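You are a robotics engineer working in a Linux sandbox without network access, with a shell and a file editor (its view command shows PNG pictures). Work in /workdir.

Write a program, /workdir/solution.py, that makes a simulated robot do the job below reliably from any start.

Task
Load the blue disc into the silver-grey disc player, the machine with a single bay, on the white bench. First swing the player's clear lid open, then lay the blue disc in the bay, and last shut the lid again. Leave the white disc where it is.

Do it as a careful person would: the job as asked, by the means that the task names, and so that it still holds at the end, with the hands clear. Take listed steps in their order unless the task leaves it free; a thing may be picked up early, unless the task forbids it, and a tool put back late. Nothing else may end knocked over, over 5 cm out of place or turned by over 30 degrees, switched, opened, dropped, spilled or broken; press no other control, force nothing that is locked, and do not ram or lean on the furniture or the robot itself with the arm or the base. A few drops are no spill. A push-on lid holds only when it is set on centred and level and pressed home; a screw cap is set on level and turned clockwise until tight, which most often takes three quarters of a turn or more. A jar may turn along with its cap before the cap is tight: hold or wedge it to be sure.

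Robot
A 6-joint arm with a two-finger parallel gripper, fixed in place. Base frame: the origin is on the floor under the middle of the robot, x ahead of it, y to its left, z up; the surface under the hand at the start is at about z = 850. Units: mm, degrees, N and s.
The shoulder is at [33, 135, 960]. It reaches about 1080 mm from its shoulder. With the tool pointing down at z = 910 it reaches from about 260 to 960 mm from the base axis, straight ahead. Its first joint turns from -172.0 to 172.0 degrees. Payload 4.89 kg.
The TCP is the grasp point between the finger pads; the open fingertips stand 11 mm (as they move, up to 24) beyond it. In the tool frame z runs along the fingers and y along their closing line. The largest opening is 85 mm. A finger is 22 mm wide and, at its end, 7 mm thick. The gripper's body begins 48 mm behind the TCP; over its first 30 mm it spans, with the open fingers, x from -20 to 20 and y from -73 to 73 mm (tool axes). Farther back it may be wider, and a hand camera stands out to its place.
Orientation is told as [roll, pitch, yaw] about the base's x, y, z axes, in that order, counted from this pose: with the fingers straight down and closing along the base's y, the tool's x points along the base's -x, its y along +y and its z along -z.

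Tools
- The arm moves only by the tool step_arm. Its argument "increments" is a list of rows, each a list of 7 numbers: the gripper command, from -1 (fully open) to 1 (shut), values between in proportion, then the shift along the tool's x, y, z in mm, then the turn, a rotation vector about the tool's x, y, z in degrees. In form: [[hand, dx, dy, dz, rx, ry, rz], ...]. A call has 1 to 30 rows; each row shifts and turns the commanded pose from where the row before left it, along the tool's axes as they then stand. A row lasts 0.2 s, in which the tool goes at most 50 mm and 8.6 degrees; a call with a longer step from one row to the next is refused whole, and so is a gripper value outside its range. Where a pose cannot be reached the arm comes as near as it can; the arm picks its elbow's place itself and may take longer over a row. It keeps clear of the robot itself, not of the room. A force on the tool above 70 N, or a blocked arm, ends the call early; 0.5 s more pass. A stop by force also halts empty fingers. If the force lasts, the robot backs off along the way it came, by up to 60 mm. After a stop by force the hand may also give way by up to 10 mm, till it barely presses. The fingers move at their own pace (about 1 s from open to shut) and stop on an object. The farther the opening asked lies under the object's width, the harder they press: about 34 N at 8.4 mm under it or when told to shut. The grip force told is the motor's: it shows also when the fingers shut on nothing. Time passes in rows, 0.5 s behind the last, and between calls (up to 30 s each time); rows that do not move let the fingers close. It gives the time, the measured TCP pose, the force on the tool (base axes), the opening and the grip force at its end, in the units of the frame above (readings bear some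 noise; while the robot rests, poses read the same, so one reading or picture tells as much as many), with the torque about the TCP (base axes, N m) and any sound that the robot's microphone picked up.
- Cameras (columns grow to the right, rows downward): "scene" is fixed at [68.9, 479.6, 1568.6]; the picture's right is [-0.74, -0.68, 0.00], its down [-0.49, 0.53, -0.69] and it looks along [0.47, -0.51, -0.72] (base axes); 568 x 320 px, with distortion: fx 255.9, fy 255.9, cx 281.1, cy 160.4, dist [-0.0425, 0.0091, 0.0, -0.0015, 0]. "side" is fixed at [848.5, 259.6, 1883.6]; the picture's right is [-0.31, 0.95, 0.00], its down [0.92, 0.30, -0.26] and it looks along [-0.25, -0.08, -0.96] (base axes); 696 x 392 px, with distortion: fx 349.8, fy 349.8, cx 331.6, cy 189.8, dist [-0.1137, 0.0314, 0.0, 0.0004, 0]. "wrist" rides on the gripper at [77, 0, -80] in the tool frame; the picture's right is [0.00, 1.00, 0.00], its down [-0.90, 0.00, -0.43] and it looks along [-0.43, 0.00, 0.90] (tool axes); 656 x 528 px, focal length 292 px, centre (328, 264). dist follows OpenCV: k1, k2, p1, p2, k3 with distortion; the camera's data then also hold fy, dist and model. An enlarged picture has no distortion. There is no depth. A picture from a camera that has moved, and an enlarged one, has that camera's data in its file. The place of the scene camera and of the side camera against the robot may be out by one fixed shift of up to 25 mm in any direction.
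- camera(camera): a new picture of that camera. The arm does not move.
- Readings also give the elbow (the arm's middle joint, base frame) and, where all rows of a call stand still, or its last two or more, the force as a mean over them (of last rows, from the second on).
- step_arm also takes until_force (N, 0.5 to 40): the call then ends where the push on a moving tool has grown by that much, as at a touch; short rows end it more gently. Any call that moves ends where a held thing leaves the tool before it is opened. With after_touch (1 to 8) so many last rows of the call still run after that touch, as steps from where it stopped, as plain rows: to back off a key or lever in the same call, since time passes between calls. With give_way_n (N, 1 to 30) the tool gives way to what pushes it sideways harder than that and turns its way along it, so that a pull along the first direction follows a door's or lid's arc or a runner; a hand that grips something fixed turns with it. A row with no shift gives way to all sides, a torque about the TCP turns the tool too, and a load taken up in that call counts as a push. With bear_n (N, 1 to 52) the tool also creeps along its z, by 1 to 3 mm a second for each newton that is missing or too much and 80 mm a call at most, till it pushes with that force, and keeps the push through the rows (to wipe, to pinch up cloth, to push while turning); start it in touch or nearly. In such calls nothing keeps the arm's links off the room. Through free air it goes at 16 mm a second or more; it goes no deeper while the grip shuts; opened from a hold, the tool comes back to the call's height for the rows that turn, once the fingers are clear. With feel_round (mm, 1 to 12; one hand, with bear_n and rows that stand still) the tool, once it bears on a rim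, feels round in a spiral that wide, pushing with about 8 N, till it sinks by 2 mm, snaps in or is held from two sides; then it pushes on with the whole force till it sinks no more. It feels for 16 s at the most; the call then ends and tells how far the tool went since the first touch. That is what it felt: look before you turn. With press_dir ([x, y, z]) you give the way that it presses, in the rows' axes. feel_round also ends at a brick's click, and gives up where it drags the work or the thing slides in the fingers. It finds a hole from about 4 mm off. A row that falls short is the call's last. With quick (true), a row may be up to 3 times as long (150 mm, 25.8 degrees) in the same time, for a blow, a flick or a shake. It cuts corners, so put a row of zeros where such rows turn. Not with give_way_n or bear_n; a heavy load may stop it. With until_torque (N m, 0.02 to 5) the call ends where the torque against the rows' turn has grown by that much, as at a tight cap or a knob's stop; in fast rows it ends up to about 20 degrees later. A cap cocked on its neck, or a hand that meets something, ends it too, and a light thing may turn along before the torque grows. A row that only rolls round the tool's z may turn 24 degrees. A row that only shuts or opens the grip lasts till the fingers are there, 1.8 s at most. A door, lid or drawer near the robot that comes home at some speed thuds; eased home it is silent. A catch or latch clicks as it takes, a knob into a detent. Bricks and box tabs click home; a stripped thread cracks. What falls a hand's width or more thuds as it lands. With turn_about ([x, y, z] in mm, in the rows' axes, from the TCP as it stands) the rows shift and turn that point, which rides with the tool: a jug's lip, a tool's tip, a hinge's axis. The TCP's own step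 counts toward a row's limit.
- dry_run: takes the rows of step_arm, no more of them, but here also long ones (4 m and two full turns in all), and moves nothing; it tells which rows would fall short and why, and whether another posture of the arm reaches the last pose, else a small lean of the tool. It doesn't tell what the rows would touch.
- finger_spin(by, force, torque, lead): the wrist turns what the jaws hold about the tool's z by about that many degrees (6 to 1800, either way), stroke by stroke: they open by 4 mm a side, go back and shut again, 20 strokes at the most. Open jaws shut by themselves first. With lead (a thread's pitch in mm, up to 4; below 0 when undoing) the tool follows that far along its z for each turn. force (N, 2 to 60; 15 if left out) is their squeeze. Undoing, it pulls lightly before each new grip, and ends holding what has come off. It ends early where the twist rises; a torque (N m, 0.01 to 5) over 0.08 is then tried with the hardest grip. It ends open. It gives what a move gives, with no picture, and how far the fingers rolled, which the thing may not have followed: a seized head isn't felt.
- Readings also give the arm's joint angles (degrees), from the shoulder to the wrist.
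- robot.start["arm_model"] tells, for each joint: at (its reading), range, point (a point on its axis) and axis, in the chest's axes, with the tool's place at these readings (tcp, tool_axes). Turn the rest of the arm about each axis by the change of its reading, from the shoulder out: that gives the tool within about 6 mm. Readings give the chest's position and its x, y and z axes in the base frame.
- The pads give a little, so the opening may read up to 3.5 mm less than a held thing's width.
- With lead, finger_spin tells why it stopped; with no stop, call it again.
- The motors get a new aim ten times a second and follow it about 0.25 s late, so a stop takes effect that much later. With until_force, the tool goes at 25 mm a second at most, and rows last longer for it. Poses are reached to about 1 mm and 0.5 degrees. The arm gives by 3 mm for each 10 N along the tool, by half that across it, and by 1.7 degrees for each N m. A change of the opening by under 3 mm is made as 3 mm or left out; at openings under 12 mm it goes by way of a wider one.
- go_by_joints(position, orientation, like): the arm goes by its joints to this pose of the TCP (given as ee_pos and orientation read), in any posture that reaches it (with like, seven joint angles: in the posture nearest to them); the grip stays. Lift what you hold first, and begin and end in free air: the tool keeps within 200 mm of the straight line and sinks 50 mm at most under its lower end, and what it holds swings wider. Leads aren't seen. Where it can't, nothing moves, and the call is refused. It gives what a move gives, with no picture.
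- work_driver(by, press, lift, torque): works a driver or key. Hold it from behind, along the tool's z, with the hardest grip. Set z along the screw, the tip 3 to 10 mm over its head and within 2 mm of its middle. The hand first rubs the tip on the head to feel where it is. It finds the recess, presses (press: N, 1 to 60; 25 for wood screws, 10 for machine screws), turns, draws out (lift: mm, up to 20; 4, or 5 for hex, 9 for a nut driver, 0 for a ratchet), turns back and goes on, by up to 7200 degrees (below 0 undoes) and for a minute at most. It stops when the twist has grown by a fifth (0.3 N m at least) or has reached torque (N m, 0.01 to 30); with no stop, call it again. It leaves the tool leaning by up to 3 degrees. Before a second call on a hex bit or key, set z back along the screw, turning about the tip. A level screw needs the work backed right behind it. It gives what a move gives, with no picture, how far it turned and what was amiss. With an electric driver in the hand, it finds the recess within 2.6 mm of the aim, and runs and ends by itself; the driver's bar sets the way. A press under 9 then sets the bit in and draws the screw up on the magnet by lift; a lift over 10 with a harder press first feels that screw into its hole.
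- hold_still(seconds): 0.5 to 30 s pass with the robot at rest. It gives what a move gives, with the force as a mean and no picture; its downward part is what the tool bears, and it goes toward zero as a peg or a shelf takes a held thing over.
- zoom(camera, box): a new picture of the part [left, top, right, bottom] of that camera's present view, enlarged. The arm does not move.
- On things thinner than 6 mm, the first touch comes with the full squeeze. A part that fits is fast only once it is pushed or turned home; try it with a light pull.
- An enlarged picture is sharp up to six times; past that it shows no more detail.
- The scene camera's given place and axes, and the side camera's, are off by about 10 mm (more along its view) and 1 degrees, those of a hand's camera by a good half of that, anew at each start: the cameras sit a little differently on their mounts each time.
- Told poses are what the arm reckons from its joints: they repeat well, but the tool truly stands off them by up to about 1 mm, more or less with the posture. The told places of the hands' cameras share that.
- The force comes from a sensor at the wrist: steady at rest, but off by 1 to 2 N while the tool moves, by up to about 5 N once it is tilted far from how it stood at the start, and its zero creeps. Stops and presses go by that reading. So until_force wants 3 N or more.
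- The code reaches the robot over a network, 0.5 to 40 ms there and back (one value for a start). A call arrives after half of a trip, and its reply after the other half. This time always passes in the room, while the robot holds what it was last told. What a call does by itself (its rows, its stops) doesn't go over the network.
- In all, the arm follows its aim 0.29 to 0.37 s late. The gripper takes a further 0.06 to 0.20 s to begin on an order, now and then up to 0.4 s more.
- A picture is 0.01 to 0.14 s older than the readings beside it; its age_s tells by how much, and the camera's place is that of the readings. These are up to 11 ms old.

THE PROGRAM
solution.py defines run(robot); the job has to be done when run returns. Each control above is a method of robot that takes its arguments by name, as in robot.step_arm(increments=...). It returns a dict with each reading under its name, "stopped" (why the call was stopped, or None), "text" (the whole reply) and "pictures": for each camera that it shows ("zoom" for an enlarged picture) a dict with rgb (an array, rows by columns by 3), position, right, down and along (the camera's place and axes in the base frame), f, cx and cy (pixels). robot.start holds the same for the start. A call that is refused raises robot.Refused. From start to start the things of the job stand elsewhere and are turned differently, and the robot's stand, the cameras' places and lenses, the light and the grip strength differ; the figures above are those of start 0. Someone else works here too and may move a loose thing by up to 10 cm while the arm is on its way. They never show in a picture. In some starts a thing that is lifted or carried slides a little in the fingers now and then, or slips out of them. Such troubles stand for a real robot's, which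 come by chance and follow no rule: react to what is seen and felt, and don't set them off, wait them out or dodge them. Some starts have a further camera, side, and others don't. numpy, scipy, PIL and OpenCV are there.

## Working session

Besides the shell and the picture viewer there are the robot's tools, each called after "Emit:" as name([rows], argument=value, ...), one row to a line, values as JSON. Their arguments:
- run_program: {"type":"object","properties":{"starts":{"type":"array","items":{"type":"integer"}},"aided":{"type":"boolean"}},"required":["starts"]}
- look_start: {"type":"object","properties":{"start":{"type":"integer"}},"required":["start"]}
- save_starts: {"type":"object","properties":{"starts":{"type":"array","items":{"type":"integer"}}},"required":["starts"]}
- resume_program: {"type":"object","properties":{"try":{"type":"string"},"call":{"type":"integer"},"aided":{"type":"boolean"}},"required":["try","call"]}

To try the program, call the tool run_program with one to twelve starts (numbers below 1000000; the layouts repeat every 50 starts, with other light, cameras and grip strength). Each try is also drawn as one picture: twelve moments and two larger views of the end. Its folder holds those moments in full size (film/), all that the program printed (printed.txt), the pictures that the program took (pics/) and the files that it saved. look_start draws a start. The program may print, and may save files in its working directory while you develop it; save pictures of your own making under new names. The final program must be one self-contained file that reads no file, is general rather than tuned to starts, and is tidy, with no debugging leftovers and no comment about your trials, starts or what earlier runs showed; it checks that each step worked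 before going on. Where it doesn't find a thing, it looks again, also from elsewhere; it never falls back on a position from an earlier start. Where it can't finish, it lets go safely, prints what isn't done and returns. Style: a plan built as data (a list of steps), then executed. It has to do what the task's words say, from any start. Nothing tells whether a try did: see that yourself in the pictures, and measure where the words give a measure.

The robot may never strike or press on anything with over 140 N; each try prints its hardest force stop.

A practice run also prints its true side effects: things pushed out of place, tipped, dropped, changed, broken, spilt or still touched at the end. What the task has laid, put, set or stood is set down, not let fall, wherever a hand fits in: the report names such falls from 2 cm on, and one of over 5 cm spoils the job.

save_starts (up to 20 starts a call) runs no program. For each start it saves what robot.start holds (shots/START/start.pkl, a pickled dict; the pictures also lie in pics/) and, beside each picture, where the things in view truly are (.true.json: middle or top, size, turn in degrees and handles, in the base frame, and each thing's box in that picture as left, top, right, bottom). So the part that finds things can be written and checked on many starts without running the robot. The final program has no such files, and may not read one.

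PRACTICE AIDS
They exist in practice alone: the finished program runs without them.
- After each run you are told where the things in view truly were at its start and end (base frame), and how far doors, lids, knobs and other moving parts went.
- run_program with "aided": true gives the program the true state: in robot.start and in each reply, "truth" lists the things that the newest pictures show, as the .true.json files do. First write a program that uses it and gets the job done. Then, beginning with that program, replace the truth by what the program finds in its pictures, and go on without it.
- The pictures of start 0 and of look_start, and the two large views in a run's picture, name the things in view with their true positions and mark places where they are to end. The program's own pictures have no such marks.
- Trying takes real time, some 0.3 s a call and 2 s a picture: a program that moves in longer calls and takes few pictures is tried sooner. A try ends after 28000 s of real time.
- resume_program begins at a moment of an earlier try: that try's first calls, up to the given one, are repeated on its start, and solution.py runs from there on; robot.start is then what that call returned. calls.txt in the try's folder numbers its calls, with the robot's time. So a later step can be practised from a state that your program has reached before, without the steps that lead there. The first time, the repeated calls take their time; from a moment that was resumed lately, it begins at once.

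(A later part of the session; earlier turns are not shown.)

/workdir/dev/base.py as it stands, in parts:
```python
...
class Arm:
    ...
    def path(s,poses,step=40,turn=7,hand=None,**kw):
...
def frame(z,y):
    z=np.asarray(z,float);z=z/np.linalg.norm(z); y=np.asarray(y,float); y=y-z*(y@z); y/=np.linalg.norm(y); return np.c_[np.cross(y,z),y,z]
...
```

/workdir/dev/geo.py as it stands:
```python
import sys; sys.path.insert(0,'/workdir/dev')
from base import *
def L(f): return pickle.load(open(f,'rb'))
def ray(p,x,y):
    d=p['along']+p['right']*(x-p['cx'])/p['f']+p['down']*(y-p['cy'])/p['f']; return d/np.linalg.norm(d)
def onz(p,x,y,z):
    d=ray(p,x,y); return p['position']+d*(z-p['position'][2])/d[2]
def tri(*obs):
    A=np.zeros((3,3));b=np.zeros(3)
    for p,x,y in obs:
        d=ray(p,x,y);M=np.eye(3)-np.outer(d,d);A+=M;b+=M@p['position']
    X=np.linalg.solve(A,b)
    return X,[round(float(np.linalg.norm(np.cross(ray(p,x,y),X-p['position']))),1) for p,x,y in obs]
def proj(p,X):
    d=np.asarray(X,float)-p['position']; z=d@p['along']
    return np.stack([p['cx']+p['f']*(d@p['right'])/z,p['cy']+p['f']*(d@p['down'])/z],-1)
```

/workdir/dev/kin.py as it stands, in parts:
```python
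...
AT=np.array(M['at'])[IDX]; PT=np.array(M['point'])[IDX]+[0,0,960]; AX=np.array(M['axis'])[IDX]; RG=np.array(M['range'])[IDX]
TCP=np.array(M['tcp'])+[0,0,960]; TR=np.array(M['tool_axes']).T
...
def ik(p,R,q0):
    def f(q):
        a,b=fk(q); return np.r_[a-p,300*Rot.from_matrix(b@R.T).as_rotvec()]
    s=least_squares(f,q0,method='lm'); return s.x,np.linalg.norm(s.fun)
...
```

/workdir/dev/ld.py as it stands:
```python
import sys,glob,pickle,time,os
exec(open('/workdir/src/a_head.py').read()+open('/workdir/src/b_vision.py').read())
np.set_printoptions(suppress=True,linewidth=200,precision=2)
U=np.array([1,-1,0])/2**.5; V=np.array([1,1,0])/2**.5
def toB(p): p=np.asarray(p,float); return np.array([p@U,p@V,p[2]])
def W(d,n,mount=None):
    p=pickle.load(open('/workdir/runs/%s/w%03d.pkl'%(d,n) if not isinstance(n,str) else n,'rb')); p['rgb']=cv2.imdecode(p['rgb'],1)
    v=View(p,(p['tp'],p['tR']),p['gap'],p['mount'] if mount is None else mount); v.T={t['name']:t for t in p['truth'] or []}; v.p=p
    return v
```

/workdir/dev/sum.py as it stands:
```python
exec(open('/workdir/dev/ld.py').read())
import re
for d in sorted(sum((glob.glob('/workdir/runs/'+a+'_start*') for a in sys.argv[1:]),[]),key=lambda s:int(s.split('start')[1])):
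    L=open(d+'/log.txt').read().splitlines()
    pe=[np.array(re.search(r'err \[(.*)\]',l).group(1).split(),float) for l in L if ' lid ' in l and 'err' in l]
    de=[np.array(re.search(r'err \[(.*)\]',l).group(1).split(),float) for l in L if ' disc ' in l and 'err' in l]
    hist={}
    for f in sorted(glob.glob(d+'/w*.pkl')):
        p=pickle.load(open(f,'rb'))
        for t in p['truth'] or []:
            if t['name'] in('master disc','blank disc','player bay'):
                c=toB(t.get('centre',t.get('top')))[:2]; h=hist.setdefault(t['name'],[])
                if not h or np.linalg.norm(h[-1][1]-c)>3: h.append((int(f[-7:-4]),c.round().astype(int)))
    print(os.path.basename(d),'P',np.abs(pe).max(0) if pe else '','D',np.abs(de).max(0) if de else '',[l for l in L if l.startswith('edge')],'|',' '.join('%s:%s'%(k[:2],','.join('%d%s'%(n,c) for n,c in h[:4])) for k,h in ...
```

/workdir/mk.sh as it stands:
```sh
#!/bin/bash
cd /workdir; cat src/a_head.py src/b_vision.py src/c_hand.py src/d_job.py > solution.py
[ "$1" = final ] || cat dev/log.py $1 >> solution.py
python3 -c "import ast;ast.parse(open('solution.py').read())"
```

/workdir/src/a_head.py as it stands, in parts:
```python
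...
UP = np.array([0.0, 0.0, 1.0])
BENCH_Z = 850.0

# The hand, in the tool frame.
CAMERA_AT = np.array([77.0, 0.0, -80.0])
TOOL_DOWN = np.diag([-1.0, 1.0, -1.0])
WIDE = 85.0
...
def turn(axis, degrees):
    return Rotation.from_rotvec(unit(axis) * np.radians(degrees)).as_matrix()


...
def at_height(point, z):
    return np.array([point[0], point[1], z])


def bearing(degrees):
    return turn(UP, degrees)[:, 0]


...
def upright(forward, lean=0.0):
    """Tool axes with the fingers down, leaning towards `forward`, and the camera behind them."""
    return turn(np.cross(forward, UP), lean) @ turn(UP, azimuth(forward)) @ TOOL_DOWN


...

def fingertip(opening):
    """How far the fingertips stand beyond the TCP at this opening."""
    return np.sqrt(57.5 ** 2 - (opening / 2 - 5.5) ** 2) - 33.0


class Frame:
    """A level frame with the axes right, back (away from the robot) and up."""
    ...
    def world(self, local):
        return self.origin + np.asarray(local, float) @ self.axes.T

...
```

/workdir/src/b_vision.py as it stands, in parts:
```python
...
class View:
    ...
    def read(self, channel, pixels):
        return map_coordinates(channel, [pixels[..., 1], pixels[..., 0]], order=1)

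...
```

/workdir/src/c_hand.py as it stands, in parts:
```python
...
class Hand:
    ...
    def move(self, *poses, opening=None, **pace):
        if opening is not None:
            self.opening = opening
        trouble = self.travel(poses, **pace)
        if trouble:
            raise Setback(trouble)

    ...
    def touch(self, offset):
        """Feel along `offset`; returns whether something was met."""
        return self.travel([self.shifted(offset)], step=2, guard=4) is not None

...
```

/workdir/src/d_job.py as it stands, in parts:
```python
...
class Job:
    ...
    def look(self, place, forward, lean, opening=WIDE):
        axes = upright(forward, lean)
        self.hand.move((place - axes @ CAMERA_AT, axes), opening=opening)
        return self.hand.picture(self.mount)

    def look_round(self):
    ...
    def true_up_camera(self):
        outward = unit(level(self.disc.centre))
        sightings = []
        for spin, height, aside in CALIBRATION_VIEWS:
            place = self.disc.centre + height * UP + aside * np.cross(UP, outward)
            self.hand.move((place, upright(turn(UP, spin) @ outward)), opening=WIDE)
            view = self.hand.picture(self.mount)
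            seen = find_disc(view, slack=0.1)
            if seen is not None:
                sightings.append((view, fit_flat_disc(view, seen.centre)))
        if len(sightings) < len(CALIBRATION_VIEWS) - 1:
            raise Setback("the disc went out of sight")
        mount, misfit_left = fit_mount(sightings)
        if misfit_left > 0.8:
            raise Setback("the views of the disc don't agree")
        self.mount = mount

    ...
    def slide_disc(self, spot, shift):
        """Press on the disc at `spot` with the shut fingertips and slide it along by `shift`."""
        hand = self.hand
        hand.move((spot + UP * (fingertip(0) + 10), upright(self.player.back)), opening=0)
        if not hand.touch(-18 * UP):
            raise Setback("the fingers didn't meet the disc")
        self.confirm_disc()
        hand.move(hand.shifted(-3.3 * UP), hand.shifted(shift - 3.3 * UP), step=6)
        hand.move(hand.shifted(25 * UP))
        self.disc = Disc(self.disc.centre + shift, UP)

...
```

Emit:
run_program(starts=[28,29,30,31,32,33,34,35,36,37,38,39], aided=true)

```text
start 28: the program ran to its end; ended at 153 s after 104 calls; force stops 0; side effects: none; picture: runs/017_start28/film.png
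truly, at the start (base frame, mm): player lid middle [835.0, 270.0, 936.0], turned to -0.0 degrees (shut 0.0, open 100.0); master disc middle [641.0, 108.0, 851.0], turned 164.0 degrees; player bay top [838.0, 273.0, 910.0], turned -45.0 degrees
truly, at the end (base frame, mm): player lid middle [835.0, 270.0, 936.0], turned to -0.0 degrees (shut 0.0, open 100.0); master disc middle [838.0, 272.0, 919.0], turned -170.0 degrees; player bay top [838.0, 273.0, 910.0], turned -45.0 degrees; player skip button middle [752.0, 186.0, 913.0], slid to -0.0 (shut 0.0, open 3.0); player stop button middle [787.0, 151.0, 913.0], slid to -0.0 (shut 0.0, open 3.0); player play button middle [716.0, 222.0, 913.0], slid to -0.0 (shut 0.0, open 3.0); disc player middle [852.0, 216.0, 891.0], turned -45.0 degrees; player power switch middle [943.0, 175.0, 916.0], slid to 0.0 (shut 0.0, open 14.0); player mains cord middle [981.0, 321.0, 876.0]; copier start button middle [555.0, 371.0, 928.0], slid to -0.0 (shut 0.0, open 3.0); disc copy lid middle [633.0, 474.0, 951.0], turned to -0.0 degrees (shut 0.0, open 100.0); player mains plug middle [1068.0, 326.0, 905.0], turned -45.0 degrees
truly, parts that move: player lid turns from 0 (shut) to 100 (open) degrees: -0 at the start, -0 to 95.1 on the way, -0 at the end; player play button slides from 0 (shut) to 3 (open) mm: -0 at the start, -0 to -0 on the way, -0 at the end; player skip button slides from 0 (shut) to 3 (open) mm: -0 at the start, -0 to -0 on the way, -0 at the end; player stop button slides from 0 (shut) to 3 (open) mm: -0 at the start, -0 to -0 on the way, -0 at the end; copier start button slides from 0 (shut) to 3 (open) mm: -0 at the start, -0 to -0 on the way, -0 at the end; disc copy lid turns from 0 (shut) to 100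 (open) degrees: -0 at the start, -0 to -0 on the way, -0 at the end; store bench second drawer slides from 0 (shut) to 360 (open) mm: 0 at the start, 0 to 0 on the way, 0 at the end; player power switch slides from 0 (shut) to 14 (open) mm: 0 at the start, 0 to 0 on the way, 0 at the end
w19 disc [-4.2  2.6 11.3] tilt 10.6 err [-0.4  0.2  0.3]
The blue disc is in the player and the lid is shut.

start 29: the program ran to its end; ended at 162 s after 112 calls; force stops 0; side effects: none; picture: runs/017_start29/film.png
truly, at the start (base frame, mm): player lid middle [729.0, 234.0, 936.0], turned to -0.0 degrees (shut 0.0, open 100.0); master disc middle [403.0, 81.0, 851.0], turned 136.0 degrees; player bay top [732.0, 237.0, 910.0], turned -45.0 degrees; player skip button middle [646.0, 151.0, 913.0], slid to -0.0 (shut 0.0, open 3.0); player play button middle [610.0, 186.0, 913.0], slid to -0.0 (shut 0.0, open 3.0); player stop button middle [681.0, 116.0, 913.0], slid to -0.0 (shut 0.0, open 3.0)
truly, at the end (base frame, mm): player lid middle [729.0, 234.0, 936.0], turned to -0.0 degrees (shut 0.0, open 100.0); master disc middle [731.0, 237.0, 919.0], turned 160.0 degrees; player bay top [732.0, 237.0, 910.0], turned -45.0 degrees; player skip button middle [646.0, 151.0, 913.0], slid to -0.0 (shut 0.0, open 3.0); player stop button middle [681.0, 116.0, 913.0], slid to -0.0 (shut 0.0, open 3.0); player play button middle [610.0, 186.0, 913.0], slid to -0.0 (shut 0.0, open 3.0); disc player middle [746.0, 181.0, 891.0], turned -45.0 degrees; player power switch middle [836.0, 140.0, 916.0], slid to 0.0 (shut 0.0, open 14.0); player mains cord middle [875.0, 286.0, 876.0]; copier start button middle [449.0, 336.0, 928.0], slid to -0.0 (shut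 0.0, open 3.0); disc copy lid middle [527.0, 438.0, 951.0], turned to -0.0 degrees (shut 0.0, open 100.0); player mains plug middle [962.0, 291.0, 905.0], turned -45.0 degrees
truly, parts that move: player lid turns from 0 (shut) to 100 (open) degrees: -0 at the start, -0 to 95.2 on the way, -0 at the end; player skip button slides from 0 (shut) to 3 (open) mm: -0 at the start, -0 to -0 on the way, -0 at the end; player play button slides from 0 (shut) to 3 (open) mm: -0 at the start, -0 to -0 on the way, -0 at the end; player stop button slides from 0 (shut) to 3 (open) mm: -0 at the start, -0 to -0 on the way, -0 at the end; copier start button slides from 0 (shut) to 3 (open) mm: -0 at the start, -0 to -0 on the way, -0 at the end; disc copy lid turns from 0 (shut) to 100 (open) degrees: -0 at the start, -0 to -0 on the way, -0 at the end; store bench second drawer slides from 0 (shut) to 360 (open) mm: 0 at the start, 0 to 0 on the way, 0 at the end; copier power switch slides from 0 (shut) to 14 (open) mm: 0 at the start, 0 to 0 on the way, 0 at the end
The blue disc is in the player and the lid is shut.

start 30: the program ran to its end; ended at 154 s after 106 calls; force stops 0; side effects: none; picture: runs/017_start30/film.png
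truly, at the start (base frame, mm): player lid middle [835.0, 199.0, 936.0], turned to -0.0 degrees (shut 0.0, open 100.0); master disc middle [731.0, -174.0, 851.0], turned -118.0 degrees; player bay top [838.0, 202.0, 910.0], turned -45.0 degrees
truly, at the end (base frame, mm): player lid middle [835.0, 199.0, 936.0], turned to -0.0 degrees (shut 0.0, open 100.0); master disc middle [838.0, 201.0, 919.0], turned -93.0 degrees; player bay top [838.0, 202.0, 910.0], turned -45.0 degrees; player skip button middle [752.0, 116.0, 913.0], slid to -0.0 (shut 0.0, open 3.0); player stop button middle [787.0, 80.0, 913.0], slid to -0.0 (shut 0.0, open 3.0); player play button middle [716.0, 151.0, 913.0], slid to -0.0 (shut 0.0, open 3.0); disc player middle [852.0, 145.0, 891.0], turned -45.0 degrees; player power switch middle [943.0, 104.0, 916.0], slid to 0.0 (shut 0.0, open 14.0); player mains cord middle [981.0, 250.0, 876.0]; copier start button middle [555.0, 301.0, 928.0], slid to -0.0 (shut 0.0, open 3.0); disc copy lid middle [633.0, 403.0, 951.0], turned to -0.0 degrees (shut 0.0, open 100.0); player mains plug middle [1068.0, 255.0, 905.0], turned -45.0 degrees
truly, parts that move: player lid turns from 0 (shut) to 100 (open) degrees: -0 at the start, -0 to 94.6 on the way, -0 at the end; player stop button slides from 0 (shut) to 3 (open) mm: -0 at the start, -0 to -0 on the way, -0 at the end; player skip button slides from 0 (shut) to 3 (open) mm: -0 at the start, -0 to -0 on the way, -0 at the end; player play button slides from 0 (shut) to 3 (open) mm: -0 at the start, -0 to -0 on the way, -0 at the end; player power switch slides from 0 (shut) to 14 (open) mm: 0 at the start, 0 to 0 on the way, 0 at the end; store bench second drawer slides from 0 (shut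) to 360 (open) mm: 0 at the start, 0 to 0 on the way, 0 at the end; store bench third drawer slides from 0 (shut) to 360 (open) mm: 0 at the start, 0 to 0 on the way, 0 at the end; copier start button slides from 0 (shut) to 3 (open) mm: -0 at the start, -0 to -0 on the way, -0 at the end
The blue disc is in the player and the lid is shut.

start 31: the program ran to its end; ended at 144 s after 97 calls; force stops 0; side effects: none; picture: runs/017_start31/film.png
truly, at the start (base frame, mm): player lid middle [835.0, 199.0, 936.0], turned to -0.0 degrees (shut 0.0, open 100.0); master disc middle [718.0, -169.0, 851.0], turned 54.0 degrees; player bay top [838.0, 202.0, 910.0], turned -45.0 degrees
truly, at the end (base frame, mm): player lid middle [835.0, 199.0, 936.0], turned to -0.0 degrees (shut 0.0, open 100.0); master disc middle [839.0, 202.0, 919.0], turned 79.0 degrees; player bay top [838.0, 202.0, 910.0], turned -45.0 degrees; player skip button middle [752.0, 116.0, 913.0], slid to -0.0 (shut 0.0, open 3.0); player stop button middle [787.0, 80.0, 913.0], slid to -0.0 (shut 0.0, open 3.0); player play button middle [716.0, 151.0, 913.0], slid to -0.0 (shut 0.0, open 3.0); disc player middle [852.0, 145.0, 891.0], turned -45.0 degrees; player power switch middle [943.0, 104.0, 916.0], slid to 0.0 (shut 0.0, open 14.0); player mains cord middle [981.0, 250.0, 876.0]; copier start button middle [555.0, 301.0, 928.0], slid to -0.0 (shut 0.0, open 3.0); disc copy lid middle [633.0, 403.0, 951.0], turned to -0.0 degrees (shut 0.0, open 100.0); player mains plug middle [1068.0, 255.0, 905.0], turned -45.0 degrees
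truly, parts that move: player lid turns from 0 (shut) to 100 (open) degrees: -0 at the start, -0 to 96.1 on the way, -0 at the end; player stop button slides from 0 (shut) to 3 (open) mm: -0 at the start, -0 to -0 on the way, -0 at the end; player skip button slides from 0 (shut) to 3 (open) mm: -0 at the start, -0 to -0 on the way, -0 at the end; player play button slides from 0 (shut) to 3 (open) mm: -0 at the start, -0 to -0 on the way, -0 at the end; player power switch slides from 0 (shut) to 14 (open) mm: 0 at the start, 0 to 0 on the way, 0 at the end; store bench second drawer slides from 0 (shut) to 360 (open) mm: 0 at the start, 0 to 0 on the way, 0 at the end; store bench third drawer slides from 0 (shut) to 360 (open) mm: 0 at the start, 0 to 0 on the way, 0 at the end; copier start button slides from 0 (shut) to 3 (open) mm: -0 at the start, -0 to -0 on the way, -0 at the end
The blue disc is in the player and the lid is shut.

start 32: the program ran to its end; ended at 38 s after 20 calls; force stops 0; side effects: none; picture: runs/017_start32/film.png
truly, at the start (base frame, mm): player lid middle [870.0, 234.0, 936.0], turned to -0.0 degrees (shut 0.0, open 100.0); master disc middle [842.0, -171.0, 851.0], turned -142.0 degrees; player bay top [873.0, 237.0, 910.0], turned -45.0 degrees
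truly, at the end (base frame, mm): player lid middle [870.0, 234.0, 936.0], turned to -0.0 degrees (shut 0.0, open 100.0); master disc middle [842.0, -171.0, 851.0], turned -142.0 degrees; player bay top [873.0, 237.0, 910.0], turned -45.0 degrees; sponge middle [944.0, -286.0, 866.0]; player stop button middle [822.0, 116.0, 913.0], slid to -0.0 (shut 0.0, open 3.0); player skip button middle [787.0, 151.0, 913.0], slid to -0.0 (shut 0.0, open 3.0); player power switch middle [978.0, 140.0, 916.0], slid to 0.0 (shut 0.0, open 14.0); player play button middle [752.0, 186.0, 913.0], slid to -0.0 (shut 0.0, open 3.0)
truly, parts that move: player lid turns from 0 (shut) to 100 (open) degrees: -0 at the start, -0 to -0 on the way, -0 at the end; player stop button slides from 0 (shut) to 3 (open) mm: -0 at the start, -0 to -0 on the way, -0 at the end; player skip button slides from 0 (shut) to 3 (open) mm: -0 at the start, -0 to -0 on the way, -0 at the end; player play button slides from 0 (shut) to 3 (open) mm: -0 at the start, -0 to -0 on the way, -0 at the end; player power switch slides from 0 (shut) to 14 (open) mm: 0 at the start, 0 to 0 on the way, 0 at the end
Could not true up the hand camera: the arm fell short of its aim
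   t 7.4 tcp [ 259. -318.  244.]
Could not true up the hand camera: the arm fell short of its aim
   t 17.6 tcp [ 259. -318.  245.]
Could not true up the hand camera: the arm fell short of its aim
   t 27.9 tcp [ 258. -318.  244.]
Could not true up the hand camera: the arm fell short of its aim
   t 37.3 tcp [ 259. -318.  244.]
Not done: true up the hand camera; find the bench's edge; open the lid; slide the disc over the edge; pick up the disc; lay the disc in the bay; seat the disc on the spindle; shut the lid; check that the disc is in place

start 33: the program ran to its end; ended at 162 s after 111 calls; force stops 0; side effects: none; picture: runs/017_start33/film.png
truly, at the start (base frame, mm): player lid middle [799.0, 234.0, 936.0], turned to -0.0 degrees (shut 0.0, open 100.0); master disc middle [575.0, -17.0, 851.0], turned 75.0 degrees; player bay top [802.0, 237.0, 910.0], turned -45.0 degrees
truly, at the end (base frame, mm): player lid middle [800.0, 234.0, 936.0], turned to -0.0 degrees (shut 0.0, open 100.0); master disc middle [802.0, 238.0, 919.0], turned 99.0 degrees; player bay top [803.0, 237.0, 910.0], turned -45.0 degrees; player skip button middle [716.0, 151.0, 913.0], slid to -0.0 (shut 0.0, open 3.0); player stop button middle [752.0, 116.0, 913.0], slid to -0.0 (shut 0.0, open 3.0); player play button middle [681.0, 186.0, 913.0], slid to -0.0 (shut 0.0, open 3.0); disc player middle [817.0, 181.0, 891.0], turned -45.0 degrees; player power switch middle [907.0, 140.0, 916.0], slid to 0.0 (shut 0.0, open 14.0); player mains cord middle [946.0, 286.0, 876.0]; copier start button middle [520.0, 336.0, 928.0], slid to -0.0 (shut 0.0, open 3.0); disc copy lid middle [598.0, 438.0, 951.0], turned to -0.0 degrees (shut 0.0, open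 100.0); player mains plug middle [1033.0, 291.0, 905.0], turned -45.0 degrees
truly, parts that move: player lid turns from 0 (shut) to 100 (open) degrees: -0 at the start, -0 to 95.8 on the way, -0 at the end; player stop button slides from 0 (shut) to 3 (open) mm: -0 at the start, -0 to -0 on the way, -0 at the end; player skip button slides from 0 (shut) to 3 (open) mm: -0 at the start, -0 to -0 on the way, -0 at the end; player play button slides from 0 (shut) to 3 (open) mm: -0 at the start, -0 to -0 on the way, -0 at the end; copier start button slides from 0 (shut) to 3 (open) mm: -0 at the start, -0 to -0 on the way, -0 at the end; store bench second drawer slides from 0 (shut) to 360 (open) mm: 0 at the start, 0 to 0 on the way, 0 at the end; player power switch slides from 0 (shut) to 14 (open) mm: 0 at the start, 0 to 0 on the way, 0 at the end; disc copy lid turns from 0 (shut) to 100 (open) degrees: -0 at the start, -0 to -0 on the way, -0 at the end
w19 disc [ 3.8 -1.6 11.5] tilt 10.2 err [0.8 0.9 0.5]
w20 disc [ 3.1 -1.4 11.9] tilt 10.3 err [0.5 0.6 0.9]
The blue disc is in the player and the lid is shut.

start 34: the program ran to its end; ended at 177 s after 122 calls; force stops 0; side effects: none; picture: runs/017_start34/film.png
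truly, at the start (base frame, mm): player lid middle [870.0, 234.0, 936.0], turned to -0.0 degrees (shut 0.0, open 100.0); master disc middle [810.0, -99.0, 851.0], turned -22.0 degrees; player bay top [873.0, 237.0, 910.0], turned -45.0 degrees
truly, at the end (base frame, mm): player lid middle [870.0, 234.0, 936.0], turned to -0.0 degrees (shut 0.0, open 100.0); master disc middle [873.0, 237.0, 919.0], turned 3.0 degrees; player bay top [873.0, 237.0, 910.0], turned -45.0 degrees; player skip button middle [787.0, 151.0, 913.0], slid to -0.0 (shut 0.0, open 3.0); player stop button middle [822.0, 116.0, 913.0], slid to -0.0 (shut 0.0, open 3.0); player play button middle [752.0, 186.0, 913.0], slid to -0.0 (shut 0.0, open 3.0); disc player middle [887.0, 181.0, 891.0], turned -45.0 degrees; player power switch middle [978.0, 140.0, 916.0], slid to -0.0 (shut 0.0, open 14.0); player mains cord middle [1016.0, 286.0, 876.0]; copier start button middle [590.0, 336.0, 928.0], slid to -0.0 (shut 0.0, open 3.0); disc copy lid middle [669.0, 438.0, 951.0], turned to -0.0 degrees (shut 0.0, open 100.0); player mains plug middle [1103.0, 291.0, 905.0], turned -45.0 degrees
truly, parts that move: player lid turns from 0 (shut) to 100 (open) degrees: -0 at the start, -0 to 95.2 on the way, -0 at the end; player stop button slides from 0 (shut) to 3 (open) mm: -0 at the start, -0 to -0 on the way, -0 at the end; player skip button slides from 0 (shut) to 3 (open) mm: -0 at the start, -0 to -0 on the way, -0 at the end; player power switch slides from 0 (shut) to 14 (open) mm: 0 at the start, 0 to 0 on the way, -0 at the end; player play button slides from 0 (shut) to 3 (open) mm: -0 at the start, -0 to -0 on the way, -0 at the end; store bench second drawer slides from 0 (shut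) to 360 (open) mm: 0 at the start, 0 to 0 on the way, 0 at the end; store bench third drawer slides from 0 (shut) to 360 (open) mm: 0 at the start, 0 to 0 on the way, 0 at the end; copier start button slides from 0 (shut) to 3 (open) mm: -0 at the start, -0 to -0 on the way, -0 at the end
w21 disc [-2.7  3.7  9.9] tilt 10.6 err [-2.1  0.9 -1.1]
The blue disc is in the player and the lid is shut.

start 35: the program ran to its end; ended at 163 s after 106 calls; force stops 0; side effects: none; picture: runs/017_start35/film.png
truly, at the start (base frame, mm): player lid middle [835.0, 198.0, 936.0], turned to -0.0 degrees (shut 0.0, open 100.0); master disc middle [829.0, -147.0, 851.0], turned -131.0 degrees; player bay top [838.0, 202.0, 910.0], turned -45.0 degrees
truly, at the end (base frame, mm): player lid middle [835.0, 199.0, 936.0], turned to -0.0 degrees (shut 0.0, open 100.0); master disc middle [839.0, 201.0, 919.0], turned -106.0 degrees; player bay top [838.0, 202.0, 910.0], turned -45.0 degrees; player skip button middle [752.0, 115.0, 913.0], slid to -0.0 (shut 0.0, open 3.0); player stop button middle [787.0, 80.0, 913.0], slid to -0.0 (shut 0.0, open 3.0); player play button middle [716.0, 151.0, 913.0], slid to -0.0 (shut 0.0, open 3.0); disc player middle [852.0, 145.0, 891.0], turned -45.0 degrees; player power switch middle [943.0, 104.0, 916.0], slid to -0.0 (shut 0.0, open 14.0); player mains cord middle [981.0, 250.0, 876.0]; copier start button middle [555.0, 301.0, 928.0], slid to -0.0 (shut 0.0, open 3.0); disc copy lid middle [633.0, 403.0, 951.0], turned to -0.0 degrees (shut 0.0, open 100.0); player mains plug middle [1068.0, 255.0, 905.0], turned -45.0 degrees
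truly, parts that move: player lid turns from 0 (shut) to 100 (open) degrees: -0 at the start, -0 to 95.8 on the way, -0 at the end; player stop button slides from 0 (shut) to 3 (open) mm: -0 at the start, -0 to -0 on the way, -0 at the end; player power switch slides from 0 (shut) to 14 (open) mm: 0 at the start, 0 to 0 on the way, -0 at the end; player skip button slides from 0 (shut) to 3 (open) mm: -0 at the start, -0 to -0 on the way, -0 at the end; player play button slides from 0 (shut) to 3 (open) mm: -0 at the start, -0 to -0 on the way, -0 at the end; store bench second drawer slides from 0 (shut) to 360 (open) mm: 0 at the start, 0 to 0 on the way, 0 at the end; store bench third drawer slides from 0 (shut) to 360 (open) mm: 0 at the start, 0 to 0 on the way, 0 at the end; copier start button slides from 0 (shut) to 3 (open) mm: -0 at the start, -0 to -0 on the way, -0 at the end
The blue disc is in the player and the lid is shut.

start 36: the program ran to its end; ended at 166 s after 113 calls; force stops 0; side effects: none; picture: runs/017_start36/film.png
truly, at the start (base frame, mm): player lid middle [835.0, 199.0, 936.0], turned to -0.0 degrees (shut 0.0, open 100.0); master disc middle [519.0, 54.0, 851.0], turned 100.0 degrees; player bay top [838.0, 202.0, 910.0], turned -45.0 degrees
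truly, at the end (base frame, mm): player lid middle [835.0, 199.0, 936.0], turned to -0.0 degrees (shut 0.0, open 100.0); master disc middle [838.0, 201.0, 919.0], turned 125.0 degrees; player bay top [838.0, 202.0, 910.0], turned -45.0 degrees; player skip button middle [752.0, 116.0, 913.0], slid to -0.0 (shut 0.0, open 3.0); player stop button middle [787.0, 80.0, 913.0], slid to -0.0 (shut 0.0, open 3.0); player play button middle [716.0, 151.0, 913.0], slid to -0.0 (shut 0.0, open 3.0); disc player middle [852.0, 145.0, 891.0], turned -45.0 degrees; player power switch middle [943.0, 104.0, 916.0], slid to 0.0 (shut 0.0, open 14.0); player mains cord middle [981.0, 250.0, 876.0]; copier start button middle [555.0, 301.0, 928.0], slid to -0.0 (shut 0.0, open 3.0); disc copy lid middle [633.0, 403.0, 951.0], turned to -0.0 degrees (shut 0.0, open 100.0); player mains plug middle [1068.0, 255.0, 905.0], turned -45.0 degrees
truly, parts that move: player lid turns from 0 (shut) to 100 (open) degrees: -0 at the start, -0 to 95.7 on the way, -0 at the end; player play button slides from 0 (shut) to 3 (open) mm: -0 at the start, -0 to -0 on the way, -0 at the end; copier start button slides from 0 (shut) to 3 (open) mm: -0 at the start, -0 to -0 on the way, -0 at the end; player skip button slides from 0 (shut) to 3 (open) mm: -0 at the start, -0 to -0 on the way, -0 at the end; player stop button slides from 0 (shut) to 3 (open) mm: -0 at the start, -0 to -0 on the way, -0 at the end; disc copy lid turns from 0 (shut) to 100 (open) degrees: -0 at the start, -0 to -0 on the way, -0 at the end; store bench second drawer slides from 0 (shut) to 360 (open) mm: 0 at the start, 0 to 0 on the way, 0 at the end; copier power switch slides from 0 (shut) to 14 (open) mm: 0 at the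 start, 0 to 0 on the way, 0 at the end
w21 disc [-3.7  6.2 11.1] tilt 10.8 err [-1.2  0.4  0.1]
The blue disc is in the player and the lid is shut.

start 37: the program ran to its end; ended at 174 s after 115 calls; force stops 0; side effects: none; picture: runs/017_start37/film.png
truly, at the start (base frame, mm): player lid middle [835.0, 269.0, 936.0], turned to -0.0 degrees (shut 0.0, open 100.0); master disc middle [843.0, -105.0, 851.0], turned 22.0 degrees; player bay top [838.0, 272.0, 910.0], turned -45.0 degrees
truly, at the end (base frame, mm): player lid middle [835.0, 269.0, 936.0], turned to -0.0 degrees (shut 0.0, open 100.0); master disc middle [838.0, 271.0, 919.0], turned 49.0 degrees; player bay top [838.0, 272.0, 910.0], turned -45.0 degrees; player skip button middle [752.0, 186.0, 913.0], slid to -0.0 (shut 0.0, open 3.0); player stop button middle [787.0, 151.0, 913.0], slid to -0.0 (shut 0.0, open 3.0); player play button middle [716.0, 221.0, 913.0], slid to -0.0 (shut 0.0, open 3.0); disc player middle [852.0, 216.0, 891.0], turned -45.0 degrees; player power switch middle [943.0, 175.0, 916.0], slid to 0.0 (shut 0.0, open 14.0); player mains cord middle [981.0, 321.0, 876.0]; copier start button middle [555.0, 371.0, 928.0], slid to -0.0 (shut 0.0, open 3.0); disc copy lid middle [633.0, 474.0, 951.0], turned to -0.0 degrees (shut 0.0, open 100.0); player mains plug middle [1068.0, 326.0, 905.0], turned -45.0 degrees
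truly, parts that move: player lid turns from 0 (shut) to 100 (open) degrees: -0 at the start, -0 to 95.4 on the way, -0 at the end; player stop button slides from 0 (shut) to 3 (open) mm: -0 at the start, -0 to -0 on the way, -0 at the end; player skip button slides from 0 (shut) to 3 (open) mm: -0 at the start, -0 to -0 on the way, -0 at the end; player play button slides from 0 (shut) to 3 (open) mm: -0 at the start, -0 to -0 on the way, -0 at the end; player power switch slides from 0 (shut) to 14 (open) mm: 0 at the start, 0 to 0 on the way, 0 at the end; store bench third drawer slides from 0 (shut) to 360 (open) mm: 0 at the start, 0 to 0 on the way, 0 at the end; store bench second drawer slides from 0 (shut) to 360 (open) mm: 0 at the start, 0 to 0 on the way, 0 at the end; copier start button slides from 0 (shut) to 3 (open) mm: -0 at the start, -0 to -0 on the way, -0 at the end
The blue disc is in the player and the lid is shut.

start 38: the program ran to its end; ended at 143 s after 97 calls; force stops 0; side effects: none; picture: runs/017_start38/film.png
truly, at the start (base frame, mm): player lid middle [870.0, 234.0, 936.0], turned to -0.0 degrees (shut 0.0, open 100.0); master disc middle [649.0, 24.0, 851.0], turned 72.0 degrees; player bay top [873.0, 237.0, 910.0], turned -45.0 degrees
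truly, at the end (base frame, mm): player lid middle [870.0, 234.0, 936.0], turned to -0.0 degrees (shut 0.0, open 100.0); master disc middle [874.0, 237.0, 919.0], turned 98.0 degrees; player bay top [873.0, 237.0, 910.0], turned -45.0 degrees; player skip button middle [787.0, 151.0, 913.0], slid to -0.0 (shut 0.0, open 3.0); player stop button middle [822.0, 115.0, 913.0], slid to -0.0 (shut 0.0, open 3.0); player play button middle [752.0, 186.0, 913.0], slid to -0.0 (shut 0.0, open 3.0); disc player middle [888.0, 180.0, 891.0], turned -45.0 degrees; player power switch middle [978.0, 139.0, 916.0], slid to 0.0 (shut 0.0, open 14.0); player mains cord middle [1017.0, 285.0, 876.0]; copier start button middle [590.0, 336.0, 928.0], slid to -0.0 (shut 0.0, open 3.0); disc copy lid middle [669.0, 438.0, 951.0], turned to -0.0 degrees (shut 0.0, open 100.0); player mains plug middle [1104.0, 290.0, 905.0], turned -45.0 degrees
truly, parts that move: player lid turns from 0 (shut) to 100 (open) degrees: -0 at the start, -0 to 98.1 on the way, -0 at the end; player skip button slides from 0 (shut) to 3 (open) mm: -0 at the start, -0 to -0 on the way, -0 at the end; player play button slides from 0 (shut) to 3 (open) mm: -0 at the start, -0 to -0 on the way, -0 at the end; player stop button slides from 0 (shut) to 3 (open) mm: -0 at the start, -0 to -0 on the way, -0 at the end; copier start button slides from 0 (shut) to 3 (open) mm: -0 at the start, -0 to -0 on the way, -0 at the end; store bench second drawer slides from 0 (shut) to 360 (open) mm: 0 at the start, 0 to 0 on the way, 0 at the end; player power switch slides from 0 (shut) to 14 (open) mm: 0 at the start, 0 to 0 on the way, 0 at the end; disc copy lid turns from 0 (shut) to 100 (open) degrees: -0 at the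 start, -0 to -0 on the way, -0 at the end
The blue disc is in the player and the lid is shut.

start 39: the program ran to its end; ended at 165 s after 113 calls; force stops 0; side effects: none; picture: runs/017_start39/film.png
truly, at the start (base frame, mm): player lid middle [764.0, 269.0, 936.0], turned to -0.0 degrees (shut 0.0, open 100.0); master disc middle [519.0, 95.0, 851.0], turned -82.0 degrees; player bay top [767.0, 273.0, 910.0], turned -45.0 degrees
truly, at the end (base frame, mm): player lid middle [764.0, 270.0, 936.0], turned to -0.0 degrees (shut 0.0, open 100.0); master disc middle [767.0, 272.0, 919.0], turned -58.0 degrees; player bay top [767.0, 273.0, 910.0], turned -45.0 degrees; player skip button middle [681.0, 186.0, 913.0], slid to -0.0 (shut 0.0, open 3.0); player stop button middle [716.0, 151.0, 913.0], slid to -0.0 (shut 0.0, open 3.0); player play button middle [646.0, 222.0, 913.0], slid to -0.0 (shut 0.0, open 3.0); disc player middle [781.0, 216.0, 891.0], turned -45.0 degrees; player power switch middle [872.0, 175.0, 916.0], slid to 0.0 (shut 0.0, open 14.0); player mains cord middle [910.0, 321.0, 876.0]; copier start button middle [484.0, 371.0, 928.0], slid to -0.0 (shut 0.0, open 3.0); disc copy lid middle [562.0, 474.0, 951.0], turned to -0.0 degrees (shut 0.0, open 100.0); player mains plug middle [997.0, 326.0, 905.0], turned -45.0 degrees
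truly, parts that move: player lid turns from 0 (shut) to 100 (open) degrees: -0 at the start, -0 to 94.9 on the way, -0 at the end; player play button slides from 0 (shut) to 3 (open) mm: -0 at the start, -0 to -0 on the way, -0 at the end; player skip button slides from 0 (shut) to 3 (open) mm: -0 at the start, -0 to -0 on the way, -0 at the end; player stop button slides from 0 (shut) to 3 (open) mm: -0 at the start, -0 to -0 on the way, -0 at the end; copier start button slides from 0 (shut) to 3 (open) mm: -0 at the start, -0 to -0 on the way, -0 at the end; disc copy lid turns from 0 (shut) to 100 (open) degrees: -0 at the start, -0 to -0 on the way, -0 at the end; store bench second drawer slides from 0 (shut) to 360 (open) mm: 0 at the start, 0 to 0 on the way, 0 at the end; player power switch slides from 0 (shut) to 14 (open) mm: 0 at the start, 0 to 0 on the way, 0 at the end
w21 disc [-6.5  8.9 10.9] tilt 10.6 err [-0.9  0.4 -0.1]
The blue disc is in the player and the lid is shut.
```

```bash
cd /workdir && python3 dev/sum.py 017; cat dev/kin.py; tail -5 runs/017_start32/calls.txt | cut -c1-400
```

```text
017_start28 P [0.5 0.3] D [0.4 0.4 0.7] ['edge -440.2 -44.9'] | ma:1[377 530],15[380 383],17[380 363],19[396 788]
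017_start29 P [0.4 0.3] D [0.4 0.9 0.2] ['edge -440.1 -44.9'] | ma:1[228 342],17[325 346],19[327 269],21[327 262]
017_start30 P [0.4 0.3] D [1.  0.6 1.5] ['edge -440.2 -44.8'] | ma:1[640 394],15[622 395],17[624 320],19[625 313]
017_start31 P [0.5 0.7] D [0.5 0.6 1. ] ['edge -440.2 -44.9'] | ma:1[627 388],15[629 318],17[629 313],19[450 736]
017_start32 P  D  [] | 
017_start33 P [0.7 2. ] D [1.1 0.9 0.9] ['edge -440.1 -45.0'] | ma:1[419 395],15[421 320],17[422 313],19[403 734]
017_start34 P [1.6 1.2] D [2.1 1.5 2.1] ['edge -440.0 -44.7'] | ma:1[643 503],15[622 503],17[625 371],19[626 363]
017_start35 P [0.5 0.3] D [1.2 0.6 0.2] ['edge -440.6 -44.9'] | ma:1[690 482],15[627 483],17[631 330],19[631 313]
017_start36 P [1.1 0.8] D [1.2 0.5 0.5] ['edge -440.5 -44.9'] | ma:1[329 405],15[395 408],17[397 320],19[397 313]
017_start37 P [0.3 0.9] D [0.2 1.  1.3] ['edge -439.9 -44.9'] | ma:1[670 522],15[598 523],17[602 378],19[602 363]
017_start38 P [0.4 1.8] D [1.2 1.1 0.2] ['edge -441.1 -44.9'] | ma:1[442 476],15[445 373],17[446 363],19[450 786]
017_start39 P [0.4 0.4] D [0.9 0.5 0.4] ['edge -440.1 -44.9'] | ma:1[300 434],15[325 436],17[330 332],19[330 313]
import sys; sys.path.insert(0,'/workdir/dev')
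from geo import *
from scipy.optimize import least_squares
M=L('/workdir/shots/0/start.pkl')['arm_model']
IDX=[0,1,3,4,5,6]
AT=np.array(M['at'])[IDX]; PT=np.array(M['point'])[IDX]+[0,0,960]; AX=np.array(M['axis'])[IDX]; RG=np.array(M['range'])[IDX]
TCP=np.array(M['tcp'])+[0,0,960]; TR=np.array(M['tool_axes']).T
def fk(q,pts=False):
    R=np.eye(3);t=np.zeros(3);P=[]
    for i in range(6):
        P.append(R@PT[i]+t)
        r=rot(AX[i],q[i]-AT[i]); t=R@(PT[i]-r@PT[i])+t; R=R@r
    return (R@TCP+t,R@TR,P) if pts else (R@TCP+t,R@TR)
def ik(p,R,q0):
    def f(q):
        a,b=fk(q); return np.r_[a-p,300*Rot.from_matrix(b@R.T).as_rotvec()]
    s=least_squares(f,q0,method='lm'); return s.x,np.linalg.norm(s.fun)
def frame(z,y):
    z=np.asarray(z,float);z=z/np.linalg.norm(z); y=np.asarray(y,float); y=y-z*(y@z); y/=np.linalg.norm(y); return np.c_[np.cross(y,z),y,z]
def track(poses,q):
    p,R=fk(q); out=[]
    for P,Q in poses:
        rv=Rot.from_matrix(R.T@Q).as_rotvec(); n=max(2,int(np.degrees(np.linalg.norm(rv))/10),int(np.linalg.norm(P-p)/60))
        for k in range(1,n+1):
            q,e=ik(p+(P-p)*k/n,R@Rot.from_rotvec(rv*k/n).as_matrix(),q); out.append((q,e))
        p,R=P,Q
    return out
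16 31.9 s step_arm
17 32.8 s step_arm
18 32.8 s camera
19 37.3 s step_arm
20 38.2 s step_arm
```

```bash
cd /workdir && python3 - <<'E'
import sys; sys.path.insert(0,'dev')
from kin import *
np.set_printoptions(suppress=True,precision=2)
print(AT);print(PT);print(AX);print(RG);print(TCP,TR)
exec(open('src/a_head.py').read())
q0=AT.copy()
# max horizontal reach from the shoulder toward bearing -25 for several heights and leans
for z in (870,1010,1150,1200):
  row=[]
  for lean in (0,10,20,30):
    q=q0.copy(); d=bearing(-22); last=None
    for r in np.arange(500,1100,5.):
        p=at_height(np.array([33,135,0])+r*d,z); q,e=ik(p,upright(d,lean),q)
        if e>1: break
        last=r
    row.append(last)
  print(z,row)
import glob,pickle
for f in sorted(glob.glob('shots/*/start.pkl'))[:40]:
    s=pickle.load(open(f,'rb')); print(f.split('/')[1],np.array(s['arm_model']['point'][0]),s['ee_pos'],end=' | ')
E
```

```text
[ 11.34 -20.78  87.58  66.79  90.    11.35]
[[  60.     0.   960. ]
 [  32.9  135.3  960. ]
 [ -89.2  -22.8 1357.4]
 [ 264.1   48.1 1511.8]
 [ 239.1  172.6 1511.8]
 [ 337.1  192.3 1411.7]]
[[ 0.    0.    1.  ]
 [-0.2   0.98  0.  ]
 [-0.2   0.98  0.  ]
 [ 0.2  -0.98  0.  ]
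 [-0.98 -0.2   0.  ]
 [-0.    0.   -1.  ]]
[[-170.  170.]
 [ -95.  112.]
 [   2.  164.]
 [ -66.  273.]
 [-170.  170.]
 [-175.  175.]]
[ 337.1  192.3 1269.7] [[-1.  0. -0.]
 [ 0.  1.  0.]
 [ 0.  0. -1.]]
870 [np.float64(980.0), np.float64(1025.0), np.float64(1065.0), np.float64(1095.0)]
1010 [np.float64(940.0), np.float64(990.0), np.float64(1035.0), np.float64(1075.0)]
1150 [np.float64(870.0), np.float64(925.0), np.float64(975.0), np.float64(1025.0)]
1200 [np.float64(840.0), np.float64(895.0), np.float64(945.0), np.float64(1000.0)]
0 [60.  0.  0.] [337.2, 192.2, 1269.9] | 1 [60.  0.  0.] [336.7, 192.9, 1307.3] | 10 [60.  0.  0.] [449.7, 150.8, 1255.4] | 11 [60.  0.  0.] [275.3, 274.2, 1281.6] | 12 [60.  0.  0.] [314.1, -227.9, 1340.6] | 13 [60.  0.  0.] [372.1, -107.8, 1328.2] | 14 [60.  0.  0.] [387.3, -22.7, 1340.3] | 15 [60.  0.  0.] [495.9, -260.9, 1238.5] | 16 [60.  0.  0.] [436.3, 107.7, 1264.2] | 17 [60.  0.  0.] [411.4, -174.7, 1270.1] | 18 [60.  0.  0.] [321.9, -215.7, 1313.9] | 19 [60.  0.  0.] [371.8, 109.7, 1296.1] | 2 [60.  0.  0.] [332.4, 288.0, 1303.2] | 20 [60.  0.  0.] [387.4, -23.3, 1323.3] | 21 [60.  0.  0.] [465.5, 189.3, 1253.0] | 22 [60.  0.  0.] [242.7, 302.6, 1336.6] | 23 [60.  0.  0.] [303.7, 307.0, 1266.3] | 24 [60.  0.  0.] [465.2, 91.8, 1262.9] | 25 [60.  0.  0.] [249.3, 403.8, 1251.4] | 26 [60.  0.  0.] [281.7, 266.5, 1308.6] | 27 [60.  0.  0.] [266.8, 391.7, 1265.1] | 28 [60.  0.  0.] [423.4, -231.5, 1243.7] | 29 [60.  0.  0.] [442.2, -42.5, 1244.8] | 3 [60.  0.  0.] [196.1, 334.6, 1323.8] | 30 [60.  0.  0.] [387.6, 17.0, 1320.7] | 31 [60.  0.  0.] [462.8, -104.0, 1277.9] | 32 [60.  0.  0.] [388.3, 10.6, 1325.3] | 33 [60.  0.  0.] [382.1, -72.1, 1333.5] | 34 [60.  0.  0.] [231.3, 312.0, 1342.0] | 35 [60.  0.  0.] [371.2, 113.1, 1297.5] | 36 [60.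  0.  0.] [496.7, -107.8, 1242.7] | 37 [60.  0.  0.] [387.3, -26.2, 1332.2] | 38 [60.  0.  0.] [471.2, -56.5, 1264.0] | 39 [60.  0.  0.] [416.9, -169.8, 1258.4] | 4 [60.  0.  0.] [434.4, 191.0, 1237.6] | 5 [60.  0.  0.] [458.6, 13.2, 1274.6] | 6 [60.  0.  0.] [454.8, -9.8, 1258.0] | 7 [60.  0.  0.] [442.3, -56.3, 1303.7] | 8 [60.  0.  0.] [337.6, -191.4, 1282.1] | 9 [60.  0.  0.] [312.4, 229.5, 1301.7] | 
```

```bash
cd /workdir && python3 - <<'E'
p='src/a_head.py'; s=open(p).read()
s=s.replace("""# The hand, in the tool frame.
""","""# The arm: how far the wrist, which lies behind the TCP, may be from the shoulder.
SHOULDER = np.array([60.0, 0.0, 960.0])
WRIST_BACK = 242.0
EASY_REACH = 865.0

# The hand, in the tool frame.
""")
s=s.replace('''def fingertip(opening):''','''def within_reach(place, axes, pivot):
    """This tool pose, leant outward about `pivot` if the arm would else be at full stretch."""
    for lean in range(0, 31, 3):
        tip = turn(np.cross(pivot - SHOULDER, UP), lean)
        pose = pivot + tip @ (place - pivot), tip @ axes
        if np.linalg.norm(pose[0] - WRIST_BACK * pose[1][:, 2] - SHOULDER) < EASY_REACH:
            break
    return pose


def fingertip(opening):''')
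open(p,'w').write(s)
p='src/d_job.py'; s=open(p).read()
s=s.replace("""        axes = upright(forward, lean)
        self.hand.move((place - axes @ CAMERA_AT, axes), opening=opening)
""","""        axes = upright(forward, lean)
        pose = within_reach(place - axes @ CAMERA_AT, axes, at_height(place, BENCH_Z))
        self.hand.move(pose, opening=opening)
""")
s=s.replace("""            self.hand.move((place, upright(turn(UP, spin) @ outward)), opening=WIDE)
""","""            axes = upright(turn(UP, spin) @ outward)
            self.hand.move(within_reach(place, axes, self.disc.centre), opening=WIDE)
""")
s=s.replace("""        hand.move((spot + UP * (fingertip(0) + 10), upright(self.player.back)), opening=0)
""","""        place, axes = within_reach(spot + UP * fingertip(0), upright(self.player.back), spot)
        hand.move((place + 12 * UP, axes), opening=0)
""").replace("if not hand.touch(-18 * UP):","if not hand.touch(-20 * UP):")
open(p,'w').write(s)
E
./mk.sh; python3 - <<'E'
exec(open('/workdir/dev/ld.py').read())
def L(place,axes,pivot):
    p,a=within_reach(place,axes,pivot); return round(np.degrees(np.arccos(np.clip((a.T@axes).trace()/2-.5,-1,1))))
back=V*1.
for d in [(842,-171),(843,-105),(930,-220),(731,-174)]:
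    c=np.array([*d,851.]); ax=upright(back)
    print(d,L(c+300*UP,ax,c),L(c+160*UP,ax,c),L(c+25*back+24*UP,ax,c+25*back))
for P in [(873,237),(838,272),(873,272)]:
    f=Frame([*P,910],-45); st=f.world([10,-180,272]); ax=upright(f.back,22); print(P,L(st-ax@CAMERA_AT,ax,at_height(st,850)))
    ax=upright(f.back); p=f.world([0,0,24+24+60]); print(np.linalg.norm(p+242*UP-SHOULDER))
E
```

```text
(842, -171) 6 0 0
(843, -105) 6 0 0
(930, -220) 15 12 15
(731, -174) 0 0 0
(873, 237) 0
898.4085930132236
(838, 272) 0
877.0792438542825
(873, 272) 0
908.2692332122673
```

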